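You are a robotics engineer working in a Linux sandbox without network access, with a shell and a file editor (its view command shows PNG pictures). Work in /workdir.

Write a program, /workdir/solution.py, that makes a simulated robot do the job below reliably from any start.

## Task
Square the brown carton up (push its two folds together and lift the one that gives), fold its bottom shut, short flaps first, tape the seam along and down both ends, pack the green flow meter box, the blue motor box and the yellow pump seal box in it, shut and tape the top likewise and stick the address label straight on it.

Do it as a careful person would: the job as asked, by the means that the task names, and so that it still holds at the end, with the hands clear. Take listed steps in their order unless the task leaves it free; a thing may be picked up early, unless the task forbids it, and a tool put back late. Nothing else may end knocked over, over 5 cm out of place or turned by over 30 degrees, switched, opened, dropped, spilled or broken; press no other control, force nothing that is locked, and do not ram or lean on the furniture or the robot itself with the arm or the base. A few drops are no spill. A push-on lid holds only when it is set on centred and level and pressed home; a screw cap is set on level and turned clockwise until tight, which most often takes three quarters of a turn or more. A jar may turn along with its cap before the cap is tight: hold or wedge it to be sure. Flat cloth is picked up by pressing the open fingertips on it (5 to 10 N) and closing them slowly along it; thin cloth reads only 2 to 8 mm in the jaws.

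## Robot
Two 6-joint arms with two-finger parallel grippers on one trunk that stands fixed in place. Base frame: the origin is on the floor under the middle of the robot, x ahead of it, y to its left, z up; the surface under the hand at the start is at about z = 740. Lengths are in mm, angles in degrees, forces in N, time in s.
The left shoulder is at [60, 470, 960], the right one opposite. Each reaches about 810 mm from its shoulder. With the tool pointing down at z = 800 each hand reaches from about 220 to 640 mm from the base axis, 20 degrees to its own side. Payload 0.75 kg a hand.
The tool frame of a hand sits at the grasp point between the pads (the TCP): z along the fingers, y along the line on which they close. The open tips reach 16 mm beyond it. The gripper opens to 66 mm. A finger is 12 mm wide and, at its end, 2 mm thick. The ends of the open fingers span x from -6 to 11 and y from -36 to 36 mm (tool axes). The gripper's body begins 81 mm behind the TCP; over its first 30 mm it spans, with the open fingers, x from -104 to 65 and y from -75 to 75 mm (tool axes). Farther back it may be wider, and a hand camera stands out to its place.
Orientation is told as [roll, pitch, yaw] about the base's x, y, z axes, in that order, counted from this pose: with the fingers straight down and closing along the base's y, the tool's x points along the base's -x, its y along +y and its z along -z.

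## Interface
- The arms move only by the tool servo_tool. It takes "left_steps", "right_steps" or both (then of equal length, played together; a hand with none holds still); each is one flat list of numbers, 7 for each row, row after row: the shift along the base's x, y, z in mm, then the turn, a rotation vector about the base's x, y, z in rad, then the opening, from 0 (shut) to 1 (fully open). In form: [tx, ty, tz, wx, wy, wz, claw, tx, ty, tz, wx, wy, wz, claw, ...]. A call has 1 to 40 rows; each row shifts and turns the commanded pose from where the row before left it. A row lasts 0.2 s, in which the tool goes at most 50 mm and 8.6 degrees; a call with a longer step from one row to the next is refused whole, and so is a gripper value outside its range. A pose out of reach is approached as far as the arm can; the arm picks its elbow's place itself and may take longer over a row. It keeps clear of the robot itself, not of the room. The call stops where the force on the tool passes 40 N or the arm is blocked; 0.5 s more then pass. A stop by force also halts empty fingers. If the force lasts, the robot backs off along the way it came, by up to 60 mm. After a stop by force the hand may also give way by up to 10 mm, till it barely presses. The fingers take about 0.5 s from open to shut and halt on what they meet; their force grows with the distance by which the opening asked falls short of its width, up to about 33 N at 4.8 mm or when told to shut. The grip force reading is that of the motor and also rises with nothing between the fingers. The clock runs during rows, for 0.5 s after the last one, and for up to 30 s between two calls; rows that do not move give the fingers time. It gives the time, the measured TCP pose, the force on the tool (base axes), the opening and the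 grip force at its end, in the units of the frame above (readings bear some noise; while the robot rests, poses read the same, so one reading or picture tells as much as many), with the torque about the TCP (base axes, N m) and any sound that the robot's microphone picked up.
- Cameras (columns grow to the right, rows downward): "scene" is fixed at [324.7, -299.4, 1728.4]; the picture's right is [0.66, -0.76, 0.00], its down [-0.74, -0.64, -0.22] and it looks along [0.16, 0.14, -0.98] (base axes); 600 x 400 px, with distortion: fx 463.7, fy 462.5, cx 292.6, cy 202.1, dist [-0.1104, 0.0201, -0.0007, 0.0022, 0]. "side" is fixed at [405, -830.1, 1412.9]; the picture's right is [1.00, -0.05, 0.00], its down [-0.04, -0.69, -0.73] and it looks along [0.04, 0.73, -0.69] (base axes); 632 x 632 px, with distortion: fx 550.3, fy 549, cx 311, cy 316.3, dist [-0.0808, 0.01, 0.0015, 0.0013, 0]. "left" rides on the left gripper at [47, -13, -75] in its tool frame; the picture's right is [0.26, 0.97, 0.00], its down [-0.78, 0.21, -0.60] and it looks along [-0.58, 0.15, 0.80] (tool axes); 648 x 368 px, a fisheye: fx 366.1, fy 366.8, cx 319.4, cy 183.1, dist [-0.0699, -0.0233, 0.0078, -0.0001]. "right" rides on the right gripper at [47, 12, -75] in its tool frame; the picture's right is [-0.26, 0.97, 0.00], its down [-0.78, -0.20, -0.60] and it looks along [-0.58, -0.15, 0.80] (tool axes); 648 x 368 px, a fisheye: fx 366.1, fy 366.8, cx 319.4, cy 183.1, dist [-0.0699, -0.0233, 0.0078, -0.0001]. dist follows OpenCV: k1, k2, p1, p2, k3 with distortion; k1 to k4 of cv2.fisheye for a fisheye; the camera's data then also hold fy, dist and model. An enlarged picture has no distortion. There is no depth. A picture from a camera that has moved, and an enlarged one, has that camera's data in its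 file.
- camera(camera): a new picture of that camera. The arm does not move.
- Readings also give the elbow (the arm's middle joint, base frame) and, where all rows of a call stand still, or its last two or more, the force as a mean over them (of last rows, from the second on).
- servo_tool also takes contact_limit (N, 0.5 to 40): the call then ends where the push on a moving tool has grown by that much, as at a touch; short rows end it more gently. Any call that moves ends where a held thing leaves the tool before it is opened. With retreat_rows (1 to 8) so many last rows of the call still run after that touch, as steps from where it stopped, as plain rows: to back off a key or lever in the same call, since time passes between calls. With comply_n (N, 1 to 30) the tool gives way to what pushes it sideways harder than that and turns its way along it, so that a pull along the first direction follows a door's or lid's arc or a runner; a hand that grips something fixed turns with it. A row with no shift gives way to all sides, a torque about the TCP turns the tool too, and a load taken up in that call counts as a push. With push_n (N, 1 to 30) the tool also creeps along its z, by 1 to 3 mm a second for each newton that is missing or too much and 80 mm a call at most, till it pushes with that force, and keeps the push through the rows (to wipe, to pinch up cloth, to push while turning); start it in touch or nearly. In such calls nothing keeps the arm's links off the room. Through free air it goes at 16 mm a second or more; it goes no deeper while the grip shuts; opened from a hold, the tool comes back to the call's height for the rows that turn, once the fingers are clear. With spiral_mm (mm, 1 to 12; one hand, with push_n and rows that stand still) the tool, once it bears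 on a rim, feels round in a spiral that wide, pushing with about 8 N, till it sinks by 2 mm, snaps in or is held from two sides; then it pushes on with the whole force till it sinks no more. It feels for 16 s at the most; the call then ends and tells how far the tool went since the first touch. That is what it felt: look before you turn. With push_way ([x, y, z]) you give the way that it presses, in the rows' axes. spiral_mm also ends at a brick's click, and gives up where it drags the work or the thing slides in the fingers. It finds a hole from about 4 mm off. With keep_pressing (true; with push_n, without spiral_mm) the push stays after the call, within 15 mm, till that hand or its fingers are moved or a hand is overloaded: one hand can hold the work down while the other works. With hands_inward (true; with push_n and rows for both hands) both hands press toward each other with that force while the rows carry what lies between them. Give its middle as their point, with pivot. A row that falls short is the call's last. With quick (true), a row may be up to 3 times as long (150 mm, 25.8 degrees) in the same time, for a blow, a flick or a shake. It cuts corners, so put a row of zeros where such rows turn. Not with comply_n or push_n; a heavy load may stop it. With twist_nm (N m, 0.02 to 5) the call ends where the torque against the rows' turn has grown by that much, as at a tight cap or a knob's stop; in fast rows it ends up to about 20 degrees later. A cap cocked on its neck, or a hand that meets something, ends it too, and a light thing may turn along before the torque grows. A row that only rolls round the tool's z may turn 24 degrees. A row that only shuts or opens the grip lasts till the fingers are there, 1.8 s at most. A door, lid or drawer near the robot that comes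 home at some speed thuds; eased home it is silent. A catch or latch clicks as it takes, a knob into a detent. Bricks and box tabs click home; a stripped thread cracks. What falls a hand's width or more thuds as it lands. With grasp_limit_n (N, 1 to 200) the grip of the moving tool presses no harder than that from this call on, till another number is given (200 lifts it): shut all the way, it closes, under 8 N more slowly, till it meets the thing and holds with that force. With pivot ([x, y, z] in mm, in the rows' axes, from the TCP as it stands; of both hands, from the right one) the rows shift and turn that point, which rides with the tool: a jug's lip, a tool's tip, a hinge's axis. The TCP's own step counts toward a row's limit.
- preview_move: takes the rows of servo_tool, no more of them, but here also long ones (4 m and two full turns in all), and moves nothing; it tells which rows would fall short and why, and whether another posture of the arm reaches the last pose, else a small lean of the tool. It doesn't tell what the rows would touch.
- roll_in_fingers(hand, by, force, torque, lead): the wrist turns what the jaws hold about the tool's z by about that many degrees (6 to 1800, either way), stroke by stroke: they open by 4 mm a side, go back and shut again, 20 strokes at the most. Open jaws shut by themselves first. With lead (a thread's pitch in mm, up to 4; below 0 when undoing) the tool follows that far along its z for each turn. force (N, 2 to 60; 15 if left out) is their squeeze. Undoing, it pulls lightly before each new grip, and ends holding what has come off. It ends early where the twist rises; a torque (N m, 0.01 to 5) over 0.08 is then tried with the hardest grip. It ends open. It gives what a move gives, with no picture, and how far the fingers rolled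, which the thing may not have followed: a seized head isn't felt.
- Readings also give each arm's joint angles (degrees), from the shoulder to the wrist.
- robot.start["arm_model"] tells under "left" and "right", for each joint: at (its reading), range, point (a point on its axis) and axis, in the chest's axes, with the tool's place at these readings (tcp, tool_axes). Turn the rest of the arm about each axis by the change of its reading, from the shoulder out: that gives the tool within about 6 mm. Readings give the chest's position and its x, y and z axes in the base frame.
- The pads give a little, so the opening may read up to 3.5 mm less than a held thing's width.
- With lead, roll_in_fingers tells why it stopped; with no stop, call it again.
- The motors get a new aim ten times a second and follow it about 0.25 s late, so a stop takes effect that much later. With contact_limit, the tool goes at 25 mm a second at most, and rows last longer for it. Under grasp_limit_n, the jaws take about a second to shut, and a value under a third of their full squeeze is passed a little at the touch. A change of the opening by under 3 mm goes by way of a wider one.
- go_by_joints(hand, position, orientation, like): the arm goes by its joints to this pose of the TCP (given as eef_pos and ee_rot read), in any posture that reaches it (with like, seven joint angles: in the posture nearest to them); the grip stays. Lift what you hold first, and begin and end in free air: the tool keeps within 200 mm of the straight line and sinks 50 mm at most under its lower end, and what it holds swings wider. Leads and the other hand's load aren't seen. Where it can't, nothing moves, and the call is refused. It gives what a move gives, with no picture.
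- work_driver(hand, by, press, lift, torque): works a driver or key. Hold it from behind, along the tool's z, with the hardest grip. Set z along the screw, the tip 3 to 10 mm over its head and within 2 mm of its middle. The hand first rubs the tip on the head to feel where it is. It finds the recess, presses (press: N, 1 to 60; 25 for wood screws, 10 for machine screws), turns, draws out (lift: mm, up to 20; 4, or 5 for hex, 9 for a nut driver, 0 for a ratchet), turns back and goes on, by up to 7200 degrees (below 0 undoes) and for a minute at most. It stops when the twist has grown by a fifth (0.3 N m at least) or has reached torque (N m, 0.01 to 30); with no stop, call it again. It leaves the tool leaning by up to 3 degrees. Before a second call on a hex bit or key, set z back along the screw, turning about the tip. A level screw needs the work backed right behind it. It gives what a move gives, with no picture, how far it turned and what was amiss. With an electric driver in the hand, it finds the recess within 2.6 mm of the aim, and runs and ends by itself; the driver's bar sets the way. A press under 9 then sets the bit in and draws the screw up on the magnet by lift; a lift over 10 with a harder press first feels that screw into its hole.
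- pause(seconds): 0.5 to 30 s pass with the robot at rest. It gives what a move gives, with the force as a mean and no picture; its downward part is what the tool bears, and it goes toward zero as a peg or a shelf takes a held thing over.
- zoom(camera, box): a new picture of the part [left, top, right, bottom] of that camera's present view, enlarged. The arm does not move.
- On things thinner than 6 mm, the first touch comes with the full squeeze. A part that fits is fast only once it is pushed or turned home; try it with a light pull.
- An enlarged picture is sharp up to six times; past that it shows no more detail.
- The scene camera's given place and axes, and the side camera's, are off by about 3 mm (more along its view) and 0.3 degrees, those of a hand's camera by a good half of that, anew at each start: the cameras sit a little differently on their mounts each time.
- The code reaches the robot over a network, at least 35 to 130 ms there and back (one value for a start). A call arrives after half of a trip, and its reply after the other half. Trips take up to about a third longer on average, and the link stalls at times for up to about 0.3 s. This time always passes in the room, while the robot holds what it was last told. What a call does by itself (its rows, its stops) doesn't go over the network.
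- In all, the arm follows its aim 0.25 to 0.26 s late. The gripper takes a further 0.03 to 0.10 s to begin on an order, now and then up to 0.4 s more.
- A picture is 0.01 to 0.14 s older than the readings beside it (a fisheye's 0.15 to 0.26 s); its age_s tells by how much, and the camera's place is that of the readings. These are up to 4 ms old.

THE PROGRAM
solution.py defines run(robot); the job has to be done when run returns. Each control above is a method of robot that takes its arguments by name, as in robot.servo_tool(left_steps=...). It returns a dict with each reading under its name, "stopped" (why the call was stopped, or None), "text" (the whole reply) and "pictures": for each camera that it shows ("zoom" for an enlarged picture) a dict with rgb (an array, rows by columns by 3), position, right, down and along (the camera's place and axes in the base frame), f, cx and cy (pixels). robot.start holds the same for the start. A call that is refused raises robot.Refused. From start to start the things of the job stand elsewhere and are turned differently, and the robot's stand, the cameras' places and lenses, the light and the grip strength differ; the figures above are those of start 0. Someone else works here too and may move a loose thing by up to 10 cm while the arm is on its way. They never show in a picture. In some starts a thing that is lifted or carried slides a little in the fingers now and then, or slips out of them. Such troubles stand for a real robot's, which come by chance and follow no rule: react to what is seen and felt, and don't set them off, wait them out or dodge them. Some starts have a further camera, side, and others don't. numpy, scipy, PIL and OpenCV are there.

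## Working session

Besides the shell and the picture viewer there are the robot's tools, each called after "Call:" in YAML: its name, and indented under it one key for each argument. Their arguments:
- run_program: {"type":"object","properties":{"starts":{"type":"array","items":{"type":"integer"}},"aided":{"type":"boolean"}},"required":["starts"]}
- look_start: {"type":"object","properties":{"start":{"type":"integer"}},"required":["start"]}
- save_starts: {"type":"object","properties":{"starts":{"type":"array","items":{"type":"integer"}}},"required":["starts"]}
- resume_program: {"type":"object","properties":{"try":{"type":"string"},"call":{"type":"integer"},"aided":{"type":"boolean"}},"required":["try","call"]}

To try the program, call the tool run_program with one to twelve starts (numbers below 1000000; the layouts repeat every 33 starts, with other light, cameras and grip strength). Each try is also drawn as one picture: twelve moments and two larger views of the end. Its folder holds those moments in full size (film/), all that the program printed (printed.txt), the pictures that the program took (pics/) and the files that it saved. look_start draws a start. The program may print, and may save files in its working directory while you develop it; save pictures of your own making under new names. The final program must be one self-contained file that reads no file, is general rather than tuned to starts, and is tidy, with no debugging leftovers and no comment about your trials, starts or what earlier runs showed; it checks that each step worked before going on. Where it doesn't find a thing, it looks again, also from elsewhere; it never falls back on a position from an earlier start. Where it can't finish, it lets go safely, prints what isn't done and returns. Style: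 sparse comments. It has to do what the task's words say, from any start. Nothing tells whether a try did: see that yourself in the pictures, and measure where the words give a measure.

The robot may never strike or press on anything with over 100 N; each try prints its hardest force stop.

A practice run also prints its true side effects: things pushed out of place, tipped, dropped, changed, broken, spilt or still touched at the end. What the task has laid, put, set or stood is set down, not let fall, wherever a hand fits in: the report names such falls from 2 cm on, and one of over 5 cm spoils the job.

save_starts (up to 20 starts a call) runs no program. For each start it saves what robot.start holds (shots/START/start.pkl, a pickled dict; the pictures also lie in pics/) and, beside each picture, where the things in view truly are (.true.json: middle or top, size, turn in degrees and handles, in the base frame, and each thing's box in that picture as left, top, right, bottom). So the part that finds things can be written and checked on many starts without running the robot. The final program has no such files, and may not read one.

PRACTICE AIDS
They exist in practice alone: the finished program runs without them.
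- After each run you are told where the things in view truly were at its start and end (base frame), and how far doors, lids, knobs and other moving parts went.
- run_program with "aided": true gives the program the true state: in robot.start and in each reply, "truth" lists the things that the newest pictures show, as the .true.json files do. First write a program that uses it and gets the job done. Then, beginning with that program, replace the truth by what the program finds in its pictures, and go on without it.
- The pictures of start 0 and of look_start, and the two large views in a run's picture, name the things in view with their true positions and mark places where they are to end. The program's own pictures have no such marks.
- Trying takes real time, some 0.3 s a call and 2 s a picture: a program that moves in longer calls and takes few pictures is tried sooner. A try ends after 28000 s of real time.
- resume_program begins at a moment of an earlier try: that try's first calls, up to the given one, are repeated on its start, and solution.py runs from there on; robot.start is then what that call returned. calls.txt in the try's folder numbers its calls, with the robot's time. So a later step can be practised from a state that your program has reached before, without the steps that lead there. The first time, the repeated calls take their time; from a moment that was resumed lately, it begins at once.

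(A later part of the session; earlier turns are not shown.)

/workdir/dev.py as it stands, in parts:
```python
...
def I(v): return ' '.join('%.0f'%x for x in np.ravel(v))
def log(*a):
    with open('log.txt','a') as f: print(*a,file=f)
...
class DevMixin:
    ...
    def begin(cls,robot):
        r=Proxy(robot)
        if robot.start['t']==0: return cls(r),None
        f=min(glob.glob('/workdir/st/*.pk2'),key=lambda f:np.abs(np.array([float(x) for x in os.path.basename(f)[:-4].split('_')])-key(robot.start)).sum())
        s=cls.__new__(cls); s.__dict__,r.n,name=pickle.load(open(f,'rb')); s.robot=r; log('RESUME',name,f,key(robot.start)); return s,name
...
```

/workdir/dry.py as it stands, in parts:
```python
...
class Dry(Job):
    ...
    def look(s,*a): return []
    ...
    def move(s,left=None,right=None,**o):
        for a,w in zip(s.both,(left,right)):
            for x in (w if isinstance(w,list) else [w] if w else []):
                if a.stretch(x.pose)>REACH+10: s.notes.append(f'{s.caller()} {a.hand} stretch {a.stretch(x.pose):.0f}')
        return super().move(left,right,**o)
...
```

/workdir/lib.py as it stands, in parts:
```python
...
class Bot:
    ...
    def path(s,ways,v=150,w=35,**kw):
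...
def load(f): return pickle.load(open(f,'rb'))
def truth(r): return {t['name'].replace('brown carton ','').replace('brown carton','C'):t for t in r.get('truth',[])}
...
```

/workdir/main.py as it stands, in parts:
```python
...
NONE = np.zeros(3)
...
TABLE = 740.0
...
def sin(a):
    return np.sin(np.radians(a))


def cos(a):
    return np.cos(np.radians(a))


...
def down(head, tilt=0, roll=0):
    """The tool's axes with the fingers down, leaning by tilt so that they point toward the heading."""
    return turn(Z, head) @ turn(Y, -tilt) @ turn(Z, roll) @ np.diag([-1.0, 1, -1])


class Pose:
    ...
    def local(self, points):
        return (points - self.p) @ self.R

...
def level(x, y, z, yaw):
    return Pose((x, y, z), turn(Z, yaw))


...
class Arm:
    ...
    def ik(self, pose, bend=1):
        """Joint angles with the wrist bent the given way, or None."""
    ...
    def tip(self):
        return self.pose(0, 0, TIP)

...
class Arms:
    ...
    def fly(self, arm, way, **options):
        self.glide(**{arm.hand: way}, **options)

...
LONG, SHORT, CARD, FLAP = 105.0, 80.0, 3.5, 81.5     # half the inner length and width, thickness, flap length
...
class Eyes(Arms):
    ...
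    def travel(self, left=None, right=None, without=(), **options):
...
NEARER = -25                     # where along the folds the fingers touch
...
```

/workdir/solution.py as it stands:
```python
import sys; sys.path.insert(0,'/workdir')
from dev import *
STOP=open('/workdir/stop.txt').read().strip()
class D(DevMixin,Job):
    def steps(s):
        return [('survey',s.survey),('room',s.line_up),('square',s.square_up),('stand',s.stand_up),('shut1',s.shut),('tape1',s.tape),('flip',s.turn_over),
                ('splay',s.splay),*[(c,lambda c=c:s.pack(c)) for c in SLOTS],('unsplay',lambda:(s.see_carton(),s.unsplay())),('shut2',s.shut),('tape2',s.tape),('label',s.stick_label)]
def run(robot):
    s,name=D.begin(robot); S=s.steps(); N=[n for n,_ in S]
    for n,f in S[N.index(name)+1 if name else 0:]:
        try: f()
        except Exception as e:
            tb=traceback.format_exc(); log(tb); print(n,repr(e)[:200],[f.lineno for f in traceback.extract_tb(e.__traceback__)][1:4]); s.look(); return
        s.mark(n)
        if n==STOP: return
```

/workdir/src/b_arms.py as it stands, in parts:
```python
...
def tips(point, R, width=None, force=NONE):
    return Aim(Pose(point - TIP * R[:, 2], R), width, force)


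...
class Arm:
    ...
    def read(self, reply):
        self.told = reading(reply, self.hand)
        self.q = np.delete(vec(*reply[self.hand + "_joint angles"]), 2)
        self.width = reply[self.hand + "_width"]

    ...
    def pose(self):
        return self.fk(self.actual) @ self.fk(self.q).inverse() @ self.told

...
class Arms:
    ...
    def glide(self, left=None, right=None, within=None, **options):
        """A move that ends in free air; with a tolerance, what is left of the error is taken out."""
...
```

Call:
run_program:
  starts: [0,3,5,11]
  aided: true

```text
start 0: the program ran to its end; ended at 190 s after 147 calls; force stops 0; side effects: pk carton right is still touched; pk carton left is still touched; picture: runs/062_start0/film.png
truly, at the start (base frame, mm): brown carton middle [444.0, -203.0, 742.0], turned -72.0 degrees; green flow meter box middle [384.0, -13.0, 759.0], turned 19.0 degrees; brown carton inside top [402.0, -216.0, 823.0], turned -72.0 degrees; blue motor box middle [574.0, -26.0, 760.0], turned -4.0 degrees; yellow pump seal box middle [324.0, 103.0, 754.0], turned 104.0 degrees; address label middle [533.0, 118.0, 815.0], turned -97.0 degrees; label feeder middle [566.0, 113.0, 777.0], turned -97.0 degrees; brown carton left bottom flap middle [353.0, -205.0, 748.0], turned to 0.0 degrees (shut 90.0, open 0.0); brown carton front bottom flap middle [357.0, -230.0, 742.0], turned to 0.0 degrees (shut 90.0, open 0.0); brown carton left wall middle [437.0, -179.0, 748.0], turned to 2.0 degrees (shut 90.0, open 0.0); brown carton left top flap middle [520.0, -152.0, 748.0], turned to 0.0 degrees (shut 90.0, open 0.0); brown carton back bottom flap middle [406.0, -383.0, 751.0], turned to 0.0 degrees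 (shut 90.0, open 0.0); brown carton front top flap middle [531.0, -175.0, 742.0], turned to 0.0 degrees (shut 90.0, open 0.0); brown carton back wall middle [493.0, -355.0, 751.0], turned to 178.0 degrees (shut 90.0, open 0.0); brown carton right bottom flap middle [417.0, -405.0, 745.0], turned to -0.0 degrees (shut 90.0, open 0.0); brown carton right wall middle [500.0, -379.0, 745.0], turned to 2.0 degrees (shut 90.0, open 0.0)
truly, at the end (base frame, mm): brown carton middle [450.0, -94.0, 757.0], turned -98.0 degrees; green flow meter box middle [423.0, 147.0, 759.0], turned 59.0 degrees; brown carton inside top [408.0, -76.0, 838.0], turned -98.0 degrees; blue motor box middle [312.0, 202.0, 760.0], turned -21.0 degrees; yellow pump seal box middle [324.0, 103.0, 754.0], turned 104.0 degrees; address label middle [533.0, 118.0, 815.0], turned -97.0 degrees; brown carton left wall middle [454.0, -68.0, 760.0], turned to 2.0 degrees (shut 90.0, open 0.0); brown carton right wall middle [425.0, -275.0, 787.0], turned to 2.0 degrees (shut 90.0, open 0.0); brown carton left bottom flap middle [367.0, -56.0, 760.0], turned to 0.3 degrees (shut 90.0, open 0.0); brown carton right bottom flap middle [339.0, -263.0, 787.0], turned to 0.0 degrees (shut 90.0, open 0.0); brown carton back wall middle [429.0, -249.0, 790.0], turned to 178.0 degrees (shut 90.0, open 0.0); brown carton front bottom flap middle [360.0, -81.0, 757.0], turned to 0.0 degrees (shut 90.0, open 0.0); brown carton back bottom flap middle [338.0, -237.0, 790.0], turned to 0.0 degrees (shut 90.0, open 0.0); brown carton left top flap middle [540.0, -80.0, 760.0], turned to 0.2 degrees (shut 90.0, open 0.0); brown carton right top flap middle [512.0, -287.0, 787.0], turned to 0.0 degrees (shut 90.0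, open 0.0); label feeder middle [566.0, 113.0, 777.0], turned -97.0 degrees
truly, parts that move: brown carton left bottom flap turns from 90 (shut) to 0 (open) degrees: 0 at the start, 0 to 0.3 on the way, 0.3 at the end; brown carton front bottom flap turns from 90 (shut) to 0 (open) degrees: 0 at the start, 0 to 0.1 on the way, 0 at the end; brown carton left wall turns from 90 (shut) to 0 (open) degrees: 2 at the start, 2 to 2 on the way, 2 at the end; brown carton left top flap turns from 90 (shut) to 0 (open) degrees: 0 at the start, 0 to 0.2 on the way, 0.2 at the end; brown carton back bottom flap turns from 90 (shut) to 0 (open) degrees: 0 at the start, 0 to 0 on the way, 0 at the end; brown carton front top flap turns from 90 (shut) to 0 (open) degrees: 0 at the start, 0 to 0.2 on the way, 0.2 at the end; brown carton back wall turns from 90 (shut) to 0 (open) degrees: 178 at the start, 178 to 178 on the way, 178 at the end; brown carton right bottom flap turns from 90 (shut) to 0 (open) degrees: -0 at the start, -0 to -0 on the way, 0 at the end
square Trouble('the arm stopped in row 3 (left hand): the arm was blocked (hand on something outside)') [1328, 1289, 362]

start 3: the program ran to its end; ended at 147 s after 113 calls; force stops 0; side effects: pk carton is still touched; pk carton right is still touched; pk carton back is still touched; pk carton left is still touched; picture: runs/062_start3/film.png
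truly, at the start (base frame, mm): brown carton middle [455.0, -151.0, 742.0], turned -90.0 degrees; green flow meter box middle [321.0, 191.0, 759.0], turned 165.0 degrees; brown carton inside top [410.0, -151.0, 823.0], turned -90.0 degrees; blue motor box middle [414.0, 177.0, 760.0], turned 81.0 degrees; yellow pump seal box middle [555.0, 5.0, 754.0], turned -178.0 degrees; address label middle [518.0, 160.0, 815.0], turned -90.0 degrees; brown carton back wall middle [455.0, -311.0, 751.0], turned to 178.0 degrees (shut 90.0, open 0.0); brown carton back top flap middle [546.0, -311.0, 751.0], turned to 0.0 degrees (shut 90.0, open 0.0); brown carton back bottom flap middle [363.0, -311.0, 751.0], turned to 0.0 degrees (shut 90.0, open 0.0); brown carton right bottom flap middle [367.0, -336.0, 745.0], turned to -0.0 degrees (shut 90.0, open 0.0); brown carton left wall middle [455.0, -126.0, 748.0], turned to 2.0 degrees (shut 90.0, open 0.0); brown carton front top flap middle [546.0, -151.0, 742.0], turned to 0.0 degrees (shut 90.0, open 0.0); brown carton front bottom flap middle [363.0, -151.0, 742.0], turned to 0.0 degrees (shut 90.0, open 0.0); brown carton left top flap middle [542.0, -126.0, 748.0], turned to 0.0 degrees (shut 90.0, open 0.0); brown carton left bottom flap middle [367.0, -126.0, 748.0], turned to 0.0 degrees (shut 90.0, open 0.0); label feeder middle [551.0, 160.0, 777.0], turned -90.0 degrees
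truly, at the end (base frame, mm): brown carton middle [427.0, -155.0, 748.0], turned -97.0 degrees; green flow meter box middle [321.0, 191.0, 759.0], turned 165.0 degrees; brown carton inside top [384.0, -145.0, 830.0], turned -97.0 degrees; blue motor box middle [414.0, 177.0, 760.0], turned 81.0 degrees; yellow pump seal box middle [452.0, 281.0, 754.0], turned -117.0 degrees; address label middle [518.0, 160.0, 815.0], turned -90.0 degrees; brown carton left wall middle [431.0, -126.0, 769.0], turned to 13.6 degrees (shut 90.0, open 0.0); brown carton right wall middle [403.0, -336.0, 777.0], turned to 13.6 degrees (shut 90.0, open 0.0); brown carton left bottom flap middle [344.0, -115.0, 770.0], turned to 0.0 degrees (shut 90.0, open 0.0); brown carton right bottom flap middle [317.0, -324.0, 778.0], turned to 0.0 degrees (shut 90.0, open 0.0); brown carton back wall middle [407.0, -307.0, 798.0], turned to 166.4 degrees (shut 90.0, open 0.0); brown carton front bottom flap middle [336.0, -143.0, 749.0], turned to 0.1 degrees (shut 90.0, open 0.0); brown carton back bottom flap middle [317.0, -295.0, 799.0], turned to 0.0 degrees (shut 90.0, open 0.0); brown carton left top flap middle [517.0, -138.0, 769.0], turned to 0.0 degrees (shut 90.0, open 0.0); brown carton right top flap middle [490.0, -347.0, 777.0], turned to 0.0 degrees (shut 90.0, open 0.0); brown carton front top flap middle [517.0, -167.0, 748.0], turned to 0.2 degrees (shut 90.0, open 0.0)
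truly, parts that move: brown carton back wall turns from 90 (shut) to 0 (open) degrees: 178 at the start, 160.4 to 178 on the way, 166.4 at the end; brown carton back top flap turns from 90 (shut) to 0 (open) degrees: 0 at the start, 0 to 0 on the way, 0 at the end; brown carton back bottom flap turns from 90 (shut) to 0 (open) degrees: 0 at the start, 0 to 0 on the way, 0 at the end; brown carton right bottom flap turns from 90 (shut) to 0 (open) degrees: -0 at the start, -0 to -0 on the way, 0 at the end; brown carton left wall turns from 90 (shut) to 0 (open) degrees: 2 at the start, 2 to 19.6 on the way, 13.6 at the end; brown carton front top flap turns from 90 (shut) to 0 (open) degrees: 0 at the start, 0 to 0.2 on the way, 0.2 at the end; brown carton front bottom flap turns from 90 (shut) to 0 (open) degrees: 0 at the start, 0 to 0.1 on the way, 0.1 at the end; brown carton left top flap turns from 90 (shut) to 0 (open) degrees: 0 at the start, 0 to 0 on the way, 0 at the end
square Trouble('the arm stopped in row 3 (left hand): the arm was blocked (hand on something outside)') [1328, 1289, 362]

start 5: the program ran to its end; ended at 184 s after 130 calls; force stops 0; side effects: pk carton is still touched; pk carton right is still touched; pk carton back is still touched; pk carton left is still touched; picture: runs/062_start5/film.png
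truly, at the start (base frame, mm): brown carton middle [380.0, -180.0, 742.0], turned -90.0 degrees; green flow meter box middle [337.0, 102.0, 759.0], turned -162.0 degrees; brown carton inside top [335.0, -180.0, 823.0], turned -90.0 degrees; blue motor box middle [365.0, 189.0, 760.0], turned -115.0 degrees; yellow pump seal box middle [535.0, -29.0, 754.0], turned -147.0 degrees; address label middle [468.0, 110.0, 815.0], turned -90.0 degrees; brown carton back wall middle [380.0, -340.0, 751.0], turned to 178.0 degrees (shut 90.0, open 0.0); brown carton back top flap middle [471.0, -340.0, 751.0], turned to 0.0 degrees (shut 90.0, open 0.0); brown carton back bottom flap middle [289.0, -340.0, 751.0], turned to 0.0 degrees (shut 90.0, open 0.0); label feeder middle [501.0, 110.0, 777.0], turned -90.0 degrees; brown carton left wall middle [380.0, -155.0, 748.0], turned to 2.0 degrees (shut 90.0, open 0.0); brown carton front top flap middle [471.0, -180.0, 742.0], turned to 0.0 degrees (shut 90.0, open 0.0); brown carton left top flap middle [467.0, -155.0, 748.0], turned to 0.0 degrees (shut 90.0, open 0.0); brown carton front bottom flap middle [289.0, -180.0, 742.0], turned to 0.0 degrees (shut 90.0, open 0.0); brown carton left bottom flap middle [293.0, -155.0, 748.0], turned to 0.0 degrees (shut 90.0, open 0.0); red tape gun middle [399.0, -616.0, 769.0], turned 10.0 degrees
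truly, at the end (base frame, mm): brown carton middle [392.0, -140.0, 747.0], turned -79.0 degrees; green flow meter box middle [283.0, 102.0, 759.0], turned 68.0 degrees; brown carton inside top [349.0, -146.0, 829.0], turned -79.0 degrees; blue motor box middle [365.0, 189.0, 760.0], turned -115.0 degrees; yellow pump seal box middle [281.0, 241.0, 754.0], turned -107.0 degrees; address label middle [468.0, 110.0, 815.0], turned -90.0 degrees; brown carton left wall middle [386.0, -109.0, 777.0], turned to 20.0 degrees (shut 90.0, open 0.0); brown carton right wall middle [427.0, -316.0, 780.0], turned to 20.0 degrees (shut 90.0, open 0.0); brown carton left bottom flap middle [300.0, -126.0, 779.0], turned to 0.0 degrees (shut 90.0, open 0.0); brown carton right bottom flap middle [342.0, -333.0, 782.0], turned to 0.1 degrees (shut 90.0, open 0.0); brown carton back wall middle [422.0, -285.0, 810.0], turned to 160.0 degrees (shut 90.0, open 0.0); brown carton front bottom flap middle [302.0, -158.0, 749.0], turned to 0.1 degrees (shut 90.0, open 0.0); brown carton back bottom flap middle [332.0, -303.0, 812.0], turned to 0.0 degrees (shut 90.0, open 0.0); brown carton left top flap middle [472.0, -92.0, 776.0], turned to 0.0 degrees (shut 90.0, open 0.0); brown carton right top flap middle [513.0, -299.0, 779.0], turned to 0.0 degrees (shut 90.0, open 0.0); brown carton back top flap middle [511.0, -267.0, 809.0], turned to 0.0 degrees (shut 90.0, open 0.0)
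truly, parts that move: brown carton back wall turns from 90 (shut) to 0 (open) degrees: 178 at the start, 159.5 to 178 on the way, 160 at the end; brown carton back top flap turns from 90 (shut) to 0 (open) degrees: 0 at the start, 0 to 0 on the way, 0 at the end; brown carton back bottom flap turns from 90 (shut) to 0 (open) degrees: 0 at the start, 0 to 0 on the way, 0 at the end; brown carton left wall turns from 90 (shut) to 0 (open) degrees: 2 at the start, 2 to 20.5 on the way, 20 at the end; brown carton front top flap turns from 90 (shut) to 0 (open) degrees: 0 at the start, 0 to 0.1 on the way, 0.1 at the end; brown carton left top flap turns from 90 (shut) to 0 (open) degrees: 0 at the start, 0 to 0 on the way, 0 at the end; brown carton front bottom flap turns from 90 (shut) to 0 (open) degrees: 0 at the start, 0 to 0.1 on the way, 0.1 at the end; brown carton left bottom flap turns from 90 (shut) to 0 (open) degrees: 0 at the start, 0 to 0 on the way, 0 at the end
square Trouble('the arm stopped in row 3 (right hand): the arm was blocked (hand on something outside)') [1328, 1289, 362]

start 11: the program ran to its end; ended at 94 s after 78 calls; force stops 1, the hardest at 40 N; side effects: pk carton back is still touched; pk carton left is still touched; picture: runs/062_start11/film.png
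truly, at the start (base frame, mm): brown carton middle [390.0, -139.0, 742.0], turned -92.0 degrees; green flow meter box middle [351.0, 129.0, 759.0], turned -3.0 degrees; brown carton inside top [346.0, -138.0, 823.0], turned -92.0 degrees; blue motor box middle [428.0, 18.0, 760.0], turned 27.0 degrees; yellow pump seal box middle [437.0, 229.0, 754.0], turned 64.0 degrees; address label middle [561.0, 178.0, 815.0], turned -115.0 degrees; brown carton left bottom flap middle [304.0, -112.0, 748.0], turned to 0.0 degrees (shut 90.0, open 0.0); brown carton front bottom flap middle [299.0, -137.0, 742.0], turned to 0.0 degrees (shut 90.0, open 0.0); brown carton left wall middle [391.0, -114.0, 748.0], turned to 2.0 degrees (shut 90.0, open 0.0); brown carton back bottom flap middle [295.0, -296.0, 751.0], turned to 0.0 degrees (shut 90.0, open 0.0); brown carton back wall middle [386.0, -299.0, 751.0], turned to 178.0 degrees (shut 90.0, open 0.0); brown carton left top flap middle [478.0, -116.0, 748.0], turned to 0.0 degrees (shut 90.0, open 0.0); brown carton front top flap middle [482.0, -142.0, 742.0], turned to 0.0 degrees (shut 90.0, open 0.0); label feeder middle [591.0, 165.0, 777.0], turned -115.0 degrees; brown carton back top flap middle [477.0, -301.0, 751.0], turned to 0.0 degrees (shut 90.0, open 0.0)
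truly, at the end (base frame, mm): brown carton middle [398.0, -141.0, 742.0], turned -91.0 degrees; green flow meter box middle [351.0, 129.0, 759.0], turned -3.0 degrees; brown carton inside top [354.0, -140.0, 823.0], turned -91.0 degrees; blue motor box middle [508.0, 41.0, 760.0], turned 48.0 degrees; yellow pump seal box middle [437.0, 229.0, 754.0], turned 64.0 degrees; address label middle [561.0, 178.0, 815.0], turned -115.0 degrees; brown carton back wall middle [395.0, -301.0, 751.0], turned to 178.0 degrees (shut 90.0, open 0.0); brown carton left wall middle [399.0, -116.0, 748.0], turned to 2.0 degrees (shut 90.0, open 0.0); brown carton back bottom flap middle [303.0, -298.0, 751.0], turned to -0.0 degrees (shut 90.0, open 0.0); brown carton left bottom flap middle [312.0, -114.0, 748.0], turned to 0.0 degrees (shut 90.0, open 0.0); brown carton back top flap middle [486.0, -303.0, 751.0], turned to 0.0 degrees (shut 90.0, open 0.0); brown carton left top flap middle [486.0, -118.0, 748.0], turned to 0.0 degrees (shut 90.0, open 0.0); brown carton front bottom flap middle [307.0, -139.0, 742.0], turned to 0.2 degrees (shut 90.0, open 0.0); brown carton front top flap middle [490.0, -143.0, 742.0], turned to 0.1 degrees (shut 90.0, open 0.0); red tape gun middle [465.0, -555.0, 769.0], turned -8.0 degrees; label feeder middle [591.0, 165.0, 777.0], turned -115.0 degrees
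truly, parts that move: brown carton left bottom flap turns from 90 (shut) to 0 (open) degrees: 0 at the start, 0 to 0 on the way, 0 at the end; brown carton front bottom flap turns from 90 (shut) to 0 (open) degrees: 0 at the start, 0 to 0.2 on the way, 0.2 at the end; brown carton left wall turns from 90 (shut) to 0 (open) degrees: 2 at the start, 2 to 2 on the way, 2 at the end; brown carton back bottom flap turns from 90 (shut) to 0 (open) degrees: 0 at the start, 0 to 0 on the way, -0 at the end; brown carton back wall turns from 90 (shut) to 0 (open) degrees: 178 at the start, 178 to 178 on the way, 178 at the end; brown carton left top flap turns from 90 (shut) to 0 (open) degrees: 0 at the start, 0 to 0 on the way, 0 at the end; brown carton front top flap turns from 90 (shut) to 0 (open) degrees: 0 at the start, 0 to 0.1 on the way, 0.1 at the end; brown carton back top flap turns from 90 (shut) to 0 (open) degrees: 0 at the start, 0 to 0 on the way, 0 at the end
room Trouble('the arm stopped in row 3 (right hand): the force on the tool passed its limit at 40 N (the readings are from after the stop)') [1268, 1259, 954]
```

```bash
cd /workdir; W=170 ./rl 062 0 'slide|put|pick|pop|MARK' | tail -52; W=170 ./rl 062 11 . | grep -v '^ ' | tail -8
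```

```text
#62 77s put:1056 L 417 147 776 e -3 0 -1 r0 w47 F 0 0 -2 | C 444 -203 742 y-72 lw=2 
#64 79s put:1059 L 417 147 836 e -2 -1 -0 r0 w66 | C 444 -203 742 y-72 lw=2 
#71 90s slide:950 R 568 -26 812 e 4 -4 -1 r1 w0 | c 468 -279 746 y-72 t0 lw=2 
#72 91s slide:950 R 568 -26 812 e -0 -1 -2 r0 w0 | c 468 -279 746 y-72 t0 lw=2 
#73 92s slide:951 R 568 -26 797 e -3 -0 -1 r0 w0 F 0 0 -5 | c 468 -279 746 y-72 t0 lw=2 
#74 94s slide:954 R 508 -27 797 e -4 -0 -1 r1 w0 F -2 -0 -5 | c 468 -279 746 y-72 t0 lw=2 
#75 95s slide:955 R 508 -27 797 e -3 -0 -0 r1 w0 F 0 0 -4 | c 468 -279 746 y-72 t0 lw=2 
#76 96s slide:956 R 508 -27 847 e 1 -0 -1 r1 w0 | c 468 -279 746 y-72 t0 lw=2 
#80 107s pick:1032 R 517 -142 839 e -2 4 3 r1 w66 | c 468 -279 746 y-72 t0 lw=2 
#84 109s pick:1039 R 516 -35 804 e 1 -5 -2 r1 w66 | c 468 -279 746 y-72 t0 lw=2 
#85 110s pick:1039 R 516 -35 804 e 2 1 2 r0 w66 | c 468 -279 746 y-72 t0 lw=2 
#86 111s pick:1039 R 516 -35 804 e -1 -1 -1 r0 w66 | c 468 -279 746 y-72 t0 lw=2 
#87 112s pick:1040 R 516 -35 774 e 2 2 3 r0 w66 | c 468 -279 746 y-72 t0 lw=2 
#88 114s pick:1041 R 516 -35 774 e 3 3 3 r1 w48 | c 468 -279 746 y-72 t0 lw=2 
#89 115s pick:1048 R 516 -35 809 e -3 0 -6 r1 w48 | c 468 -279 746 y-72 t0 lw=2 
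#90 120s put:1054 R 308 195 809 e -0 3 5 r0 w48 | C 444 -203 742 y-72 lw=2 
#91 120s put:1055 R 308 195 809 e 5 -3 -2 r1 w48 | C 444 -203 742 y-72 lw=2 
#92 121s put:1055 R 308 195 809 e -1 -1 -3 r1 w48 | C 444 -203 742 y-72 lw=2 
#93 122s put:1055 R 308 195 809 e -2 3 3 r1 w48 | C 444 -203 742 y-72 lw=2 
#94 123s put:1056 R 308 195 774 e 3 -1 4 r1 w48 F 0 0 -2 | C 444 -203 742 y-72 lw=2 
#96 126s put:1059 R 308 195 834 e 2 -2 3 r0 w66 | C 444 -203 742 y-72 lw=2 
#103 141s slide:950 L 465 -104 777 e 7 5 1 r1 w0 | R 507 -395 781 e -3 0 -1 r0 w0 | c 468 -279 746 y-72 t0 lw=2 
#104 142s slide:950 L 465 -104 777 e -3 -0 -3 r0 w0 | c 468 -279 746 y-72 t0 lw=2 
#105 142s slide:950 L 465 -104 777 e -0 1 1 r0 w0 | c 468 -279 746 y-72 t0 lw=2 
#106 144s slide:951 L 465 -104 762 e 1 -2 6 r1 w0 F 0 0 -10 | R 507 -395 766 e 1 -1 4 r1 w0 F 0 0 -10 | c 469 -279 746 y-72 t1 lw=2 
#107 146s slide:954 L 464 -66 762 e 2 3 3 r0 w0 F -0 4 -10 | R 418 -356 766 e 3 1 6 r1 w0 F -4 2 -10 | c 420 -236 746 y-89 t0 lw=2 
#108 147s slide:955 L 464 -66 762 e 2 3 3 r1 w0 F 0 0 -8 | R 418 -356 766 e 3 1 6 r1 w0 F 0 0 -8 | c 420 -236 746 y-89 t0 lw=2 
#109 149s slide:956 L 464 -66 812 e 1 2 -3 r0 w0 | R 418 -356 816 e 1 -3 0 r0 w0 | c 420 -237 746 y-89 t0 lw=2 
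MARK room 115 t 158
#116 163s pop:1278 L 394 -21 792 e -3 -2 3 r0 w0 | R 402 -449 792 e -0 -3 -3 r1 w0 | c 420 -237 746 y-89 t0 lw=2 
#119 164s pop:1283 L 395 -25 769 e 2 1 1 r0 w0 | R 402 -445 769 e -0 -1 1 r0 w0 | c 420 -237 746 y-89 t0 lw=2 
#120 165s pop:1283 L 395 -25 769 e 3 1 -0 r0 w0 | c 420 -237 746 y-89 t0 lw=2 
#121 166s pop:1283 L 395 -25 769 e -1 -1 -1 r0 w0 | c 420 -237 746 y-89 t0 lw=2 
#122 167s pop:1284 L 395 -26 757 e -1 2 0 r1 w0 F 0 0 -3 | R 402 -444 757 e -1 -1 4 r0 w0 F 0 0 -2 | c 420 -237 746 y-89 t0 lw=2 
#123 168s pop:1285 L 395 -35 757 e -35 -39 13 r5 w0 F 0 -14 -3 | R 402 -435 757 e -7 32 5 r4 w0 F -0 14 -2 | c 420 -212 746 y-90 t0 lw=2 
#124 169s pop:1289 L 395 -35 757 e -38 -44 15 r5 w0 F 0 -17 -3 | R 402 -435 771 e -9 39 6 r5 w0 F -0 17 -1 | c 420 -210 746 y-91 t0 lw=2 
#125 172s pop:1294 L 395 -33 757 e -21 -24 10 r2 w0 F 0 -8 -2 | R 401 -398 860 e -3 18 4 r2 w0 F -0 8 -2 | c 424 -204 746 y-94 t0 lw=2 
#126 173s pop:1294 L 395 -32 757 e -19 -22 10 r2 w0 F 0 -7 -1 | R 400 -367 888 e -5 17 3 r2 w0 F -0 7 -3 | c 424 -203 746 y-95 t0 lw=2 
#127 175s pop:1296 L 395 -32 757 e -15 -15 9 r2 w0 F 0 0 -4 | R 402 -454 804 e 1 2 0 r0 w0 | c 428 -198 746 y-95 t0 lw=2 
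#128 176s pop:1298 R 402 -454 871 e 1 1 2 r0 w0 | c 428 -197 746 y-95 t0 lw=2 
#132 180s pop:1278 L 423 20 792 e -2 -3 4 r1 w0 | R 386 -406 792 e -2 2 -1 r0 w0 | c 432 -170 746 y-99 t0 lw=2 
#135 181s pop:1278 L 442 47 792 e 4 5 1 r1 w0 | R 378 -376 792 e -0 -1 1 r0 w0 | c 432 -170 746 y-99 t0 lw=2 
#138 182s pop:1283 L 441 43 769 e -5 -4 -2 r1 w0 | R 379 -372 769 e 1 -1 -0 r0 w0 | c 432 -170 746 y-99 t0 lw=2 
#139 183s pop:1283 L 441 43 769 e 1 2 -1 r1 w0 | c 432 -170 746 y-99 t0 lw=2 
#140 184s pop:1284 L 441 42 757 e 1 3 0 r1 w0 F 0 0 -3 | R 379 -371 759 e -2 -1 2 r0 w0 F 0 0 -2 | c 432 -170 746 y-99 t0 lw=2 
#141 185s pop:1285 L 439 34 757 e -11 -14 1 r1 w0 F -2 -14 -3 | R 381 -362 759 e -2 3 2 r2 w0 F 2 14 -2 | c 433 -176 748 y-98 t0 lw=2 
#142 186s pop:1289 L 439 34 757 e -10 -14 1 r1 w0 F -2 -17 -3 | R 381 -361 773 e 2 3 5 r2 w0 F 2 17 -1 | c 436 -175 756 y-97 t3 lw=2 
#143 187s pop:1289 L 439 34 757 e -8 -14 1 r2 w0 F -3 -20 -3 | R 381 -360 787 e 1 2 5 r2 w0 F 3 20 -1 | c 436 -174 763 y-98 t5 lw=2 
#144 188s pop:1289 L 439 34 757 e -7 -14 1 r2 w0 F -3 -23 -1 | R 381 -356 803 e 3 0 4 r3 w0 F 3 23 -3 | c 438 -173 772 y-97 t8 lw=2 
#145 190s pop:1289 L 439 34 757 e -5 -10 2 r2 w0 F -4 -25 -0 | R 382 -351 819 e 2 -2 -5 r3 w0 F 4 25 -4 | c 440 -172 774 y-98 t9 lw=2 STOP
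    if self.angle > 9 or self.pop(rise):
  File "/workdir/main.py", line 1289, in pop
#67 83s clear_space:1094 L 318 590 1044 e -1 1 2 r0 w66 | c 388 -219 746 y-92 t0 
#70 90s drag:1256 L 393 -61 805 e -2 1 2 r0 w0 | R 385 -347 806 e 1 -1 -1 r0 w0 | c 388 -219 746 y-92 t0 lw=2 
#73 91s slide:950 L 393 -61 780 e 4 1 2 r1 w0 | R 385 -347 781 e -1 0 0 r0 w0 | c 388 -219 746 y-92 t0 lw=2 
#74 92s slide:950 L 393 -61 780 e 0 1 -2 r1 w0 | c 388 -219 746 y-92 t0 lw=2 
#75 93s slide:951 L 393 -61 765 e -0 2 5 r0 w0 F 0 0 -10 | R 385 -347 766 e -1 1 3 r1 w0 F 0 0 -10 | c 388 -219 746 y-92 t1 lw=2 
#76 94s slide:954 L 416 -70 765 e -17 9 2 r1 w0 F 4 -1 -10 | R 418 -356 766 e -26 10 6 r3 w0 F 4 -1 -10 | c 397 -221 746 y-91 t0 lw=2 STOP
Traceback (most recent call last):
main.Trouble: the arm stopped in row 3 (right hand): the force on the tool passed its limit at 40 N (the readings are from after the stop)
```

```bash
cd /workdir; for k in 3 5; do W=170 ./rl 062 $k 'slide|pop' | tail -19; done
```

```text
== 062_start3
#89 118s slide:950 L 447 -73 779 e -0 2 -1 r0 w0 | R 449 -361 781 e 0 0 3 r0 w0 | c 455 -231 746 y-90 t0 lw=2 
#90 119s slide:950 R 449 -361 781 e -2 -2 -2 r1 w0 | c 455 -231 746 y-90 t0 lw=2 
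#91 119s slide:950 R 449 -361 781 e 2 -1 2 r0 w0 | c 455 -231 746 y-90 t0 lw=2 
#92 121s slide:951 L 447 -73 764 e 1 -0 5 r1 w0 F 0 0 -10 | R 449 -361 766 e -2 -1 1 r0 w0 F 0 0 -10 | c 455 -232 746 y-90 t0 lw=2 
#93 123s slide:954 L 428 -69 764 e -1 2 4 r0 w0 F -4 1 -10 | R 382 -353 766 e 0 -1 3 r0 w0 F -4 1 -10 | c 414 -226 746 y-98 t0 lw=2 
#94 124s slide:955 L 428 -69 764 e -1 2 4 r0 w0 F 0 0 -8 | R 382 -353 766 e 0 -1 3 r0 w0 F 0 0 -8 | c 414 -226 746 y-98 t0 lw=2 
#95 125s slide:956 L 428 -69 814 e 2 4 -3 r0 w0 | R 382 -353 816 e 2 -1 0 r1 w0 | c 414 -227 746 y-98 t0 lw=2 
#102 139s pop:1278 L 418 -17 792 e -2 -2 1 r1 w0 | R 355 -440 792 e -3 2 -3 r1 w0 | c 414 -227 746 y-98 t0 lw=2 
#105 140s pop:1283 L 417 -21 769 e 1 2 1 r0 w0 | R 355 -437 769 e 2 -1 1 r0 w0 | c 414 -227 746 y-98 t0 lw=2 
#106 141s pop:1284 L 417 -22 757 e 2 3 2 r0 w0 F 0 0 -3 | R 356 -436 757 e -2 1 1 r0 w0 F 0 0 -2 | c 414 -227 746 y-98 t0 lw=2 
#107 142s pop:1285 L 415 -31 757 e -10 -10 3 r2 w0 F -2 -14 -3 | R 357 -427 757 e -4 3 1 r2 w0 F 2 14 -2 | c 412 -234 746 y-97 t0 lw=2 
#108 144s pop:1289 L 415 -31 757 e -10 -11 3 r2 w0 F -2 -17 -3 | R 357 -426 771 e -3 3 2 r2 w0 F 2 17 -1 | c 414 -234 752 y-97 t0 lw=6 
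#109 144s pop:1289 L 415 -31 757 e -9 -11 4 r2 w0 F -3 -20 -3 | R 357 -424 785 e -2 3 3 r2 w0 F 3 20 -1 | c 414 -234 760 y-97 t0 lw=12 
#110 146s pop:1289 L 415 -31 757 e -7 -12 4 r3 w0 F -3 -23 -1 | R 358 -421 801 e 2 3 6 r3 w0 F 3 23 -3 | c 416 -232 771 y-97 t1 lw=20 
#111 147s pop:1289 L 415 -31 757 e -5 -10 3 r3 w0 F -4 -25 -0 | R 359 -415 817 e 3 -2 -3 r3 w0 F 4 25 -4 | c 417 -231 774 y-97 t3 lw=14 STOP
    if self.angle > 9 or self.pop(rise):
  File "/workdir/main.py", line 1289, in pop
== 062_start5
#107 154s slide:950 L 377 -99 780 e 5 4 -0 r0 w0 | R 376 -385 781 e 0 -0 1 r0 w0 | c 380 -260 746 y-90 t0 lw=2 
#108 155s slide:950 L 377 -99 780 e -2 -1 -0 r0 w0 | c 380 -260 746 y-90 t0 lw=2 
#109 156s slide:951 L 377 -99 765 e -1 -2 4 r1 w0 F 0 0 -10 | R 376 -385 766 e -0 1 2 r0 w0 F 0 0 -10 | c 380 -260 746 y-90 t1 lw=2 
#110 158s slide:954 L 374 -56 765 e -11 -3 2 r1 w0 F -0 4 -10 | R 424 -338 766 e 3 1 4 r1 w0 F 3 3 -10 | c 402 -214 746 y-77 t0 lw=2 
#111 159s slide:955 L 374 -56 765 e -9 -3 3 r1 w0 F 0 0 -8 | R 424 -338 766 e 3 1 3 r1 w0 F 0 0 -8 | c 403 -214 746 y-78 t0 lw=2 
#112 160s slide:956 L 374 -56 815 e -5 -2 -4 r1 w0 | R 424 -338 816 e 1 -0 2 r1 w0 | c 404 -215 746 y-79 t0 lw=2 
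#119 175s pop:1278 L 339 -11 792 e -3 -0 2 r1 w0 | R 418 -431 792 e -0 1 -3 r0 w0 | c 404 -215 746 y-79 t0 lw=2 
#122 176s pop:1283 L 339 -15 769 e 2 -0 1 r0 w0 | R 418 -427 769 e -1 -0 1 r0 w0 | c 404 -215 746 y-79 t0 lw=2 
#123 177s pop:1284 L 339 -16 757 e 0 3 1 r0 w0 F 0 0 -3 | R 418 -426 757 e -3 -0 1 r1 w0 F 0 0 -2 | c 404 -215 746 y-79 t0 lw=2 
#124 179s pop:1285 L 341 -25 757 e -4 -7 1 r2 w0 F 3 -14 -3 | R 416 -418 757 e -4 9 1 r2 w0 F -3 14 -2 | c 404 -214 746 y-79 t0 lw=2 
#125 180s pop:1289 L 341 -25 757 e -4 -8 2 r2 w0 F 3 -17 -3 | R 416 -417 771 e -2 9 4 r2 w0 F -3 17 -1 | c 405 -214 754 y-79 t0 lw=7 
#126 181s pop:1289 L 341 -25 757 e -4 -8 2 r2 w0 F 4 -20 -3 | R 416 -415 785 e -2 9 5 r2 w0 F -4 20 -1 | c 405 -214 760 y-79 t0 lw=12 
#127 182s pop:1289 L 341 -25 757 e -2 -10 3 r3 w0 F 4 -22 -1 | R 415 -411 801 e -2 8 7 r3 w0 F -4 22 -3 | c 406 -214 771 y-79 t1 lw=20 
#128 183s pop:1289 L 341 -25 757 e -2 -11 4 r3 w0 F 5 -25 -0 | R 414 -406 817 e 0 5 8 r3 w0 F -5 25 -4 | c 407 -212 779 y-79 t2 lw=20 STOP
    if self.angle > 9 or self.pop(rise):
  File "/workdir/main.py", line 1289, in pop
```

```bash
cd /workdir; tail -n 8 runs/062_start11/calls.txt | cut -c1-600; python3 -c "
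import json
for t in json.load(open('shots/0/pics/000_scene.true.json'))[:14] if isinstance(json.load(open('shots/0/pics/000_scene.true.json')),list) else json.load(open('shots/0/pics/000_scene.true.json'))['things'][:14]: print(t['name'],t.get('size'),t.get('centre'))
"; cat exp_pop.py | head -50
```

```text
71 89.6 s camera
72 89.7 s camera
73 90.8 s servo_tool
74 91.5 s servo_tool
75 93.1 s servo_tool
76 94.2 s servo_tool
77 94.3 s camera
78 94.4 s camera
brown carton [210.0, 101.0, 4.0] [444.0, -203.0, 742.0]
green flow meter box [95.0, 48.0, 38.0] [384.0, -13.0, 759.0]
brown carton inside [198.0, 148.0] None
blue motor box [50.0, 50.0, 40.0] [574.0, -26.0, 760.0]
yellow pump seal box [75.0, 52.0, 28.0] [324.0, 103.0, 754.0]
address label [76.0, 100.0, 0.0] [533.0, 118.0, 815.0]
label feeder [120.0, 118.0, 75.0] [566.0, 113.0, 777.0]
brown carton left bottom flap None [353.0, -205.0, 748.0]
brown carton front bottom flap None [357.0, -230.0, 742.0]
brown carton left wall None [437.0, -179.0, 748.0]
brown carton left top flap None [520.0, -152.0, 748.0]
brown carton back bottom flap None [406.0, -383.0, 751.0]
brown carton front top flap None [531.0, -175.0, 742.0]
brown carton back wall None [493.0, -355.0, 751.0]
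import sys; sys.path.insert(0,'/workdir')
from lib import *
def run(robot):
    b=Bot(robot); b.cam('side')
    def tcp(tip,R): return A(tip,float)-16*R[:,2]
    def geo():
        T=truth(b.last if 'truth' in b.last else b.pic_reply); c=A(T['C']['centre']); c[2]=740; yaw=T['C']['yaw']
        return c,rot(Z,yaw)@X,yaw,T['left wall']['now']
    c,u,yaw,th=geo()
    RL=down(yaw,17); RR=down(yaw+180,26)
    pl=tcp(c-125*u,RL); pr=tcp(c+285*u,RR)
    b.path({'left':[(pl+[0,0,65],RL,0),(pl+[0,0,20],)],'right':[(pr+[0,0,65],RR,0),(pr+[0,0,20],)]})
    for h in SH: b.by(h,[0,0,-40],contact_limit=5,v=25)
    L=b.cmd['left'][0]+[0,0,-4]; R=b.cmd['right'][0]+[0,0,-3]
    b.path({'left':[(L+u*25,)],'right':[(R-u*28,)]},v=30)
    for sl,sr,up in ((30,40,15),(34,50,30),(36,60,45),(38,70,60),(38,78,70)):
        b.path({'left':[(L+u*sl,)],'right':[(R-u*sr+[0,0,up],)]},v=30); b.show('right'); 
        if geo()[3]>4: break
    tshow(b.last)
    def arc(th,sq): a=np.radians(th); return R-u*(20+160*(1-np.cos(a))+sq)+Z*160*np.sin(a)
    for th in (40,55):
        b.path({'left':[(L+u*26,down(yaw,17+th*.3))],'right':[(arc(th,10),)]},v=60); tshow(b.last)
    b.path({'right':[(arc(40,0),),(arc(20,-10),),(arc(10,-30),)]},v=60); tshow(b.last)
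    b.mark('a')
    c,u,yaw,th=geo()
    def RH(t): return rot(Z,yaw+90)@rot(X,t)@R0
    def hook(th,t,below,sq):
        a=np.radians(th); R=RH(t); return c+u*(105+160*np.cos(a)-sq)+Z*(4+160*np.sin(a)-below)-16*R[:,2]+33*R[:,1],R
    b.by('right',u*10+Z*70)
    p,R=hook(th,20,0,-25); b.path({'right':[(p+Z*40,R,1),(p-Z*15,)],'left':[(L+u*26,down(yaw,42)),(None,)]})
    for th,t,below,sq in ((th,20,15,12),(40,10,15,10),(60,0,15,10),(75,-12,15,8),(85,-15,28,6)):
        b.go('right',*hook(th,t,below,sq),v=50); b.show('right',th); tshow(b.last)
    b.cam('side','a01')
    b.mark('a')
    b.by('left',[0,40,60]); b.by('left',[0,80,100]); tshow(b.last)
    for th in (100,115,130):
        b.go('right',*hook(th,-15,30,6),v=40); b.show('right'); tshow(b.last)
    b.cam('side','a02')
    b.mark('b')
    for th,below in ((115,22),(100,15),(90,8),(80,8),(70,8)):
        b.go('right',*hook(th,-10,below,0),v=40); tshow(b.last)
    b.by('right',[0,0,60]); tshow(b.last)
    b.cam('side','a03')
    b.mark('c')
```

```bash
cd /workdir; cat > exp_pop2.py <<'E'
import sys; sys.path.insert(0,'/workdir')
from dev import *
class D(DevMixin,Job): pass
def LF(base,gap=0,up=0,force=NONE,tilt=36,roll=90):
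    h=2 if roll else 6
    return tips(base(-LONG-h*cos(tilt)-gap,NEARER,h*sin(tilt)+up),down(base.yaw,tilt,roll),0,force)
def RF(base,angle,gap=0,up=0,force=NONE,tilt=26):
    return tips(base(LONG+2*SHORT*cos(angle)+6*cos(tilt)+gap,NEARER,CARD+2*SHORT*sin(angle)-6*sin(tilt)+up),down(base.yaw+180,tilt),0,force)
def run(robot):
    s,name=D.begin(robot); s.look(); R=s.robot; first=True
    def lw(): return R.truth['left wall']['now']
    for tl,roll,d in [(36,90,0),(36,90,-3),(36,90,2),(36,90,-1.5),(22,0,0),(22,0,-3),(22,0,2),(36,90,-4.5),(36,90,0),(17,0,0),(36,90,3.5)]:
        C=R.truth['C']; base=level(*C['centre'][:2],TABLE,C['yaw']); s.base=base; a0=lw()
        if roll and s.left.ik(LF(base,roll=roll).pose) is None: roll=-90
        L=lambda *a,**k: LF(base,*a,tilt=tl,roll=roll,**k)
        if first: s.travel(L(10,35),RF(base,a0,8,30)); first=False
        s.glide(L(8,12),RF(base,a0,6,5),within=2.5)
        on=-2*SHORT*sin(a0)-CARD+12*sin(26)
        s.move(L(8,0,-Z*4),RF(base,a0,6,on,-Z*4),speed=40)
        dz=s.right.tip[2]-TABLE-6*sin(26); zl=s.left.tip[2]
        want=RF(base,a0,5,d+dz)
        for i in range(5):
            s.fly(s.right,want,speed=40)
            if abs(s.right.pose.p[2]-want.pose.p[2])<1: break
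        got=s.right.pose.p[2]-want.pose.p[2]+d; gp=(s.right.pose.p-want.pose.p)@base.u+5
        s.move(L(-gp,0,base.u*5-Z*4),speed=30)
        b2=base+base.u*gp; out=[]; base=b2
        for ang,F in ((a0,6),(a0+1,10),(a0+2,13),(a0+2.5,16),(a0+3,19),(a0+3,22)):
            s.move(L(0,0,base.u*F-Z*4),RF(base,ang,0,d+dz,-base.u*F),speed=40)
            out.append('%d:%.1f/%.1f'%(F,lw(),R.truth['C']['tilt']))
            if lw()>a0+1: break
        log('RES',tl,roll,d,'a0 %.1f dz %.1f got %.1f n%d lz %.1f'%(a0,dz,got,i,s.left.tip[2]-zl),'le',I(base.local(s.left.tip)),*out)
        s.move(L(0,0,base.u*2-Z*3),RF(base,a0,0,d+dz-3,-base.u*2),speed=40)
        s.glide([L(8,2),L(10,20)],[RF(base,a0,8,-2),RF(base,a0,10,15)],speed=60)
E
cp exp_pop2.py solution.py; grep MARK runs/062_start*/log.txt
```

```text
runs/062_start0/log.txt:MARK survey 47 t 56
runs/062_start0/log.txt:MARK room 115 t 158
runs/062_start11/log.txt:MARK survey 47 t 56
runs/062_start3/log.txt:MARK survey 48 t 55
runs/062_start3/log.txt:MARK room 101 t 134
runs/062_start5/log.txt:MARK survey 48 t 63
runs/062_start5/log.txt:MARK room 118 t 169
```

Call:
resume_program:
  try: "062_start0"
  call: 115
  aided: true

```text
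start 0: the program crashed; ended at 158 s after 2 calls; force stops 0; side effects: none; picture: runs/063_start0/film.png
truly, at the start (base frame, mm): brown carton middle [444.0, -203.0, 742.0], turned -72.0 degrees; green flow meter box middle [384.0, -13.0, 759.0], turned 19.0 degrees; brown carton inside top [402.0, -216.0, 823.0], turned -72.0 degrees; blue motor box middle [574.0, -26.0, 760.0], turned -4.0 degrees; yellow pump seal box middle [324.0, 103.0, 754.0], turned 104.0 degrees; address label middle [533.0, 118.0, 815.0], turned -97.0 degrees; label feeder middle [566.0, 113.0, 777.0], turned -97.0 degrees; brown carton left bottom flap middle [353.0, -205.0, 748.0], turned to 0.0 degrees (shut 90.0, open 0.0); brown carton front bottom flap middle [357.0, -230.0, 742.0], turned to 0.0 degrees (shut 90.0, open 0.0); brown carton left wall middle [437.0, -179.0, 748.0], turned to 2.0 degrees (shut 90.0, open 0.0); brown carton left top flap middle [520.0, -152.0, 748.0], turned to 0.0 degrees (shut 90.0, open 0.0); brown carton back bottom flap middle [406.0, -383.0, 751.0], turned to 0.0 degrees (shut 90.0, open 0.0); brown carton front top flap middle [531.0, -175.0, 742.0], turned to 0.0 degrees (shut 90.0, open 0.0); brown carton back wall middle [493.0, -355.0, 751.0], turned to 178.0 degrees (shut 90.0, open 0.0); brown carton right bottom flap middle [417.0, -405.0, 745.0], turned to -0.0 degrees (shut 90.0, open 0.0); brown carton right wall middle [500.0, -379.0, 745.0], turned to 2.0 degrees (shut 90.0, open 0.0)
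truly, at the end (base frame, mm): brown carton middle [420.0, -157.0, 742.0], turned -89.0 degrees; green flow meter box middle [423.0, 147.0, 759.0], turned 59.0 degrees; brown carton inside top [375.0, -157.0, 823.0], turned -89.0 degrees; blue motor box middle [312.0, 202.0, 760.0], turned -21.0 degrees; yellow pump seal box middle [324.0, 103.0, 754.0], turned 104.0 degrees; address label middle [533.0, 118.0, 815.0], turned -97.0 degrees; red tape gun middle [476.0, -626.0, 769.0], turned 37.0 degrees; brown carton right bottom flap middle [334.0, -343.0, 745.0], turned to 0.0 degrees (shut 90.0, open 0.0); brown carton back bottom flap middle [330.0, -318.0, 751.0], turned to 0.0 degrees (shut 90.0, open 0.0); brown carton right wall middle [422.0, -342.0, 745.0], turned to 2.0 degrees (shut 90.0, open 0.0); torn diaphragm middle [370.0, 860.0, 748.0], turned -90.0 degrees; brown carton back wall middle [421.0, -317.0, 751.0], turned to 178.0 degrees (shut 90.0, open 0.0); brown carton right top flap middle [509.0, -341.0, 745.0], turned to 0.0 degrees (shut 90.0, open 0.0); brown carton back top flap middle [513.0, -316.0, 751.0], turned to 0.0 degrees (shut 90.0, open 0.0)
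truly, parts that move: brown carton left bottom flap turns from 90 (shut) to 0 (open) degrees: 0 at the start, 0 to 0 on the way, -0 at the end; brown carton front bottom flap turns from 90 (shut) to 0 (open) degrees: 0 at the start, 0 to 0 on the way, 0 at the end; brown carton left wall turns from 90 (shut) to 0 (open) degrees: 2 at the start, 2 to 2 on the way, 2 at the end; brown carton left top flap turns from 90 (shut) to 0 (open) degrees: 0 at the start, 0 to 0.2 on the way, 0.2 at the end; brown carton back bottom flap turns from 90 (shut) to 0 (open) degrees: 0 at the start, 0 to 0 on the way, 0 at the end; brown carton front top flap turns from 90 (shut) to 0 (open) degrees: 0 at the start, 0 to 0.1 on the way, 0.1 at the end; brown carton back wall turns from 90 (shut) to 0 (open) degrees: 178 at the start, 178 to 178 on the way, 178 at the end; brown carton right bottom flap turns from 90 (shut) to 0 (open) degrees: -0 at the start, -0 to -0 on the way, 0 at the end
Traceback (most recent call last):
  File "solution.py", line 13, in run
    C=R.truth['C']; base=level(*C['centre'][:2],TABLE,C['yaw']); s.base=base; a0=lw()
                                                                                 ~~^^
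  File "solution.py", line 11, in lw
    def lw(): return R.truth['left wall']['now']
                     ~~~~~~~^^^^^^^^^^^^^
KeyError: 'left wall'
```

```bash
cd /workdir; python3 - <<'E'
s=open('exp_pop2.py').read()
s=s.replace("def lw(): return R.truth['left wall']['now']","""def lw():
        for k in ('left wall','right wall','back wall'):
            if k in R.fresh: return min(R.fresh[k]['now'],180-R.fresh[k]['now'])""")
open('exp_pop2.py','w').write(s)
E
cp exp_pop2.py solution.py
```

```text
(no output)
```

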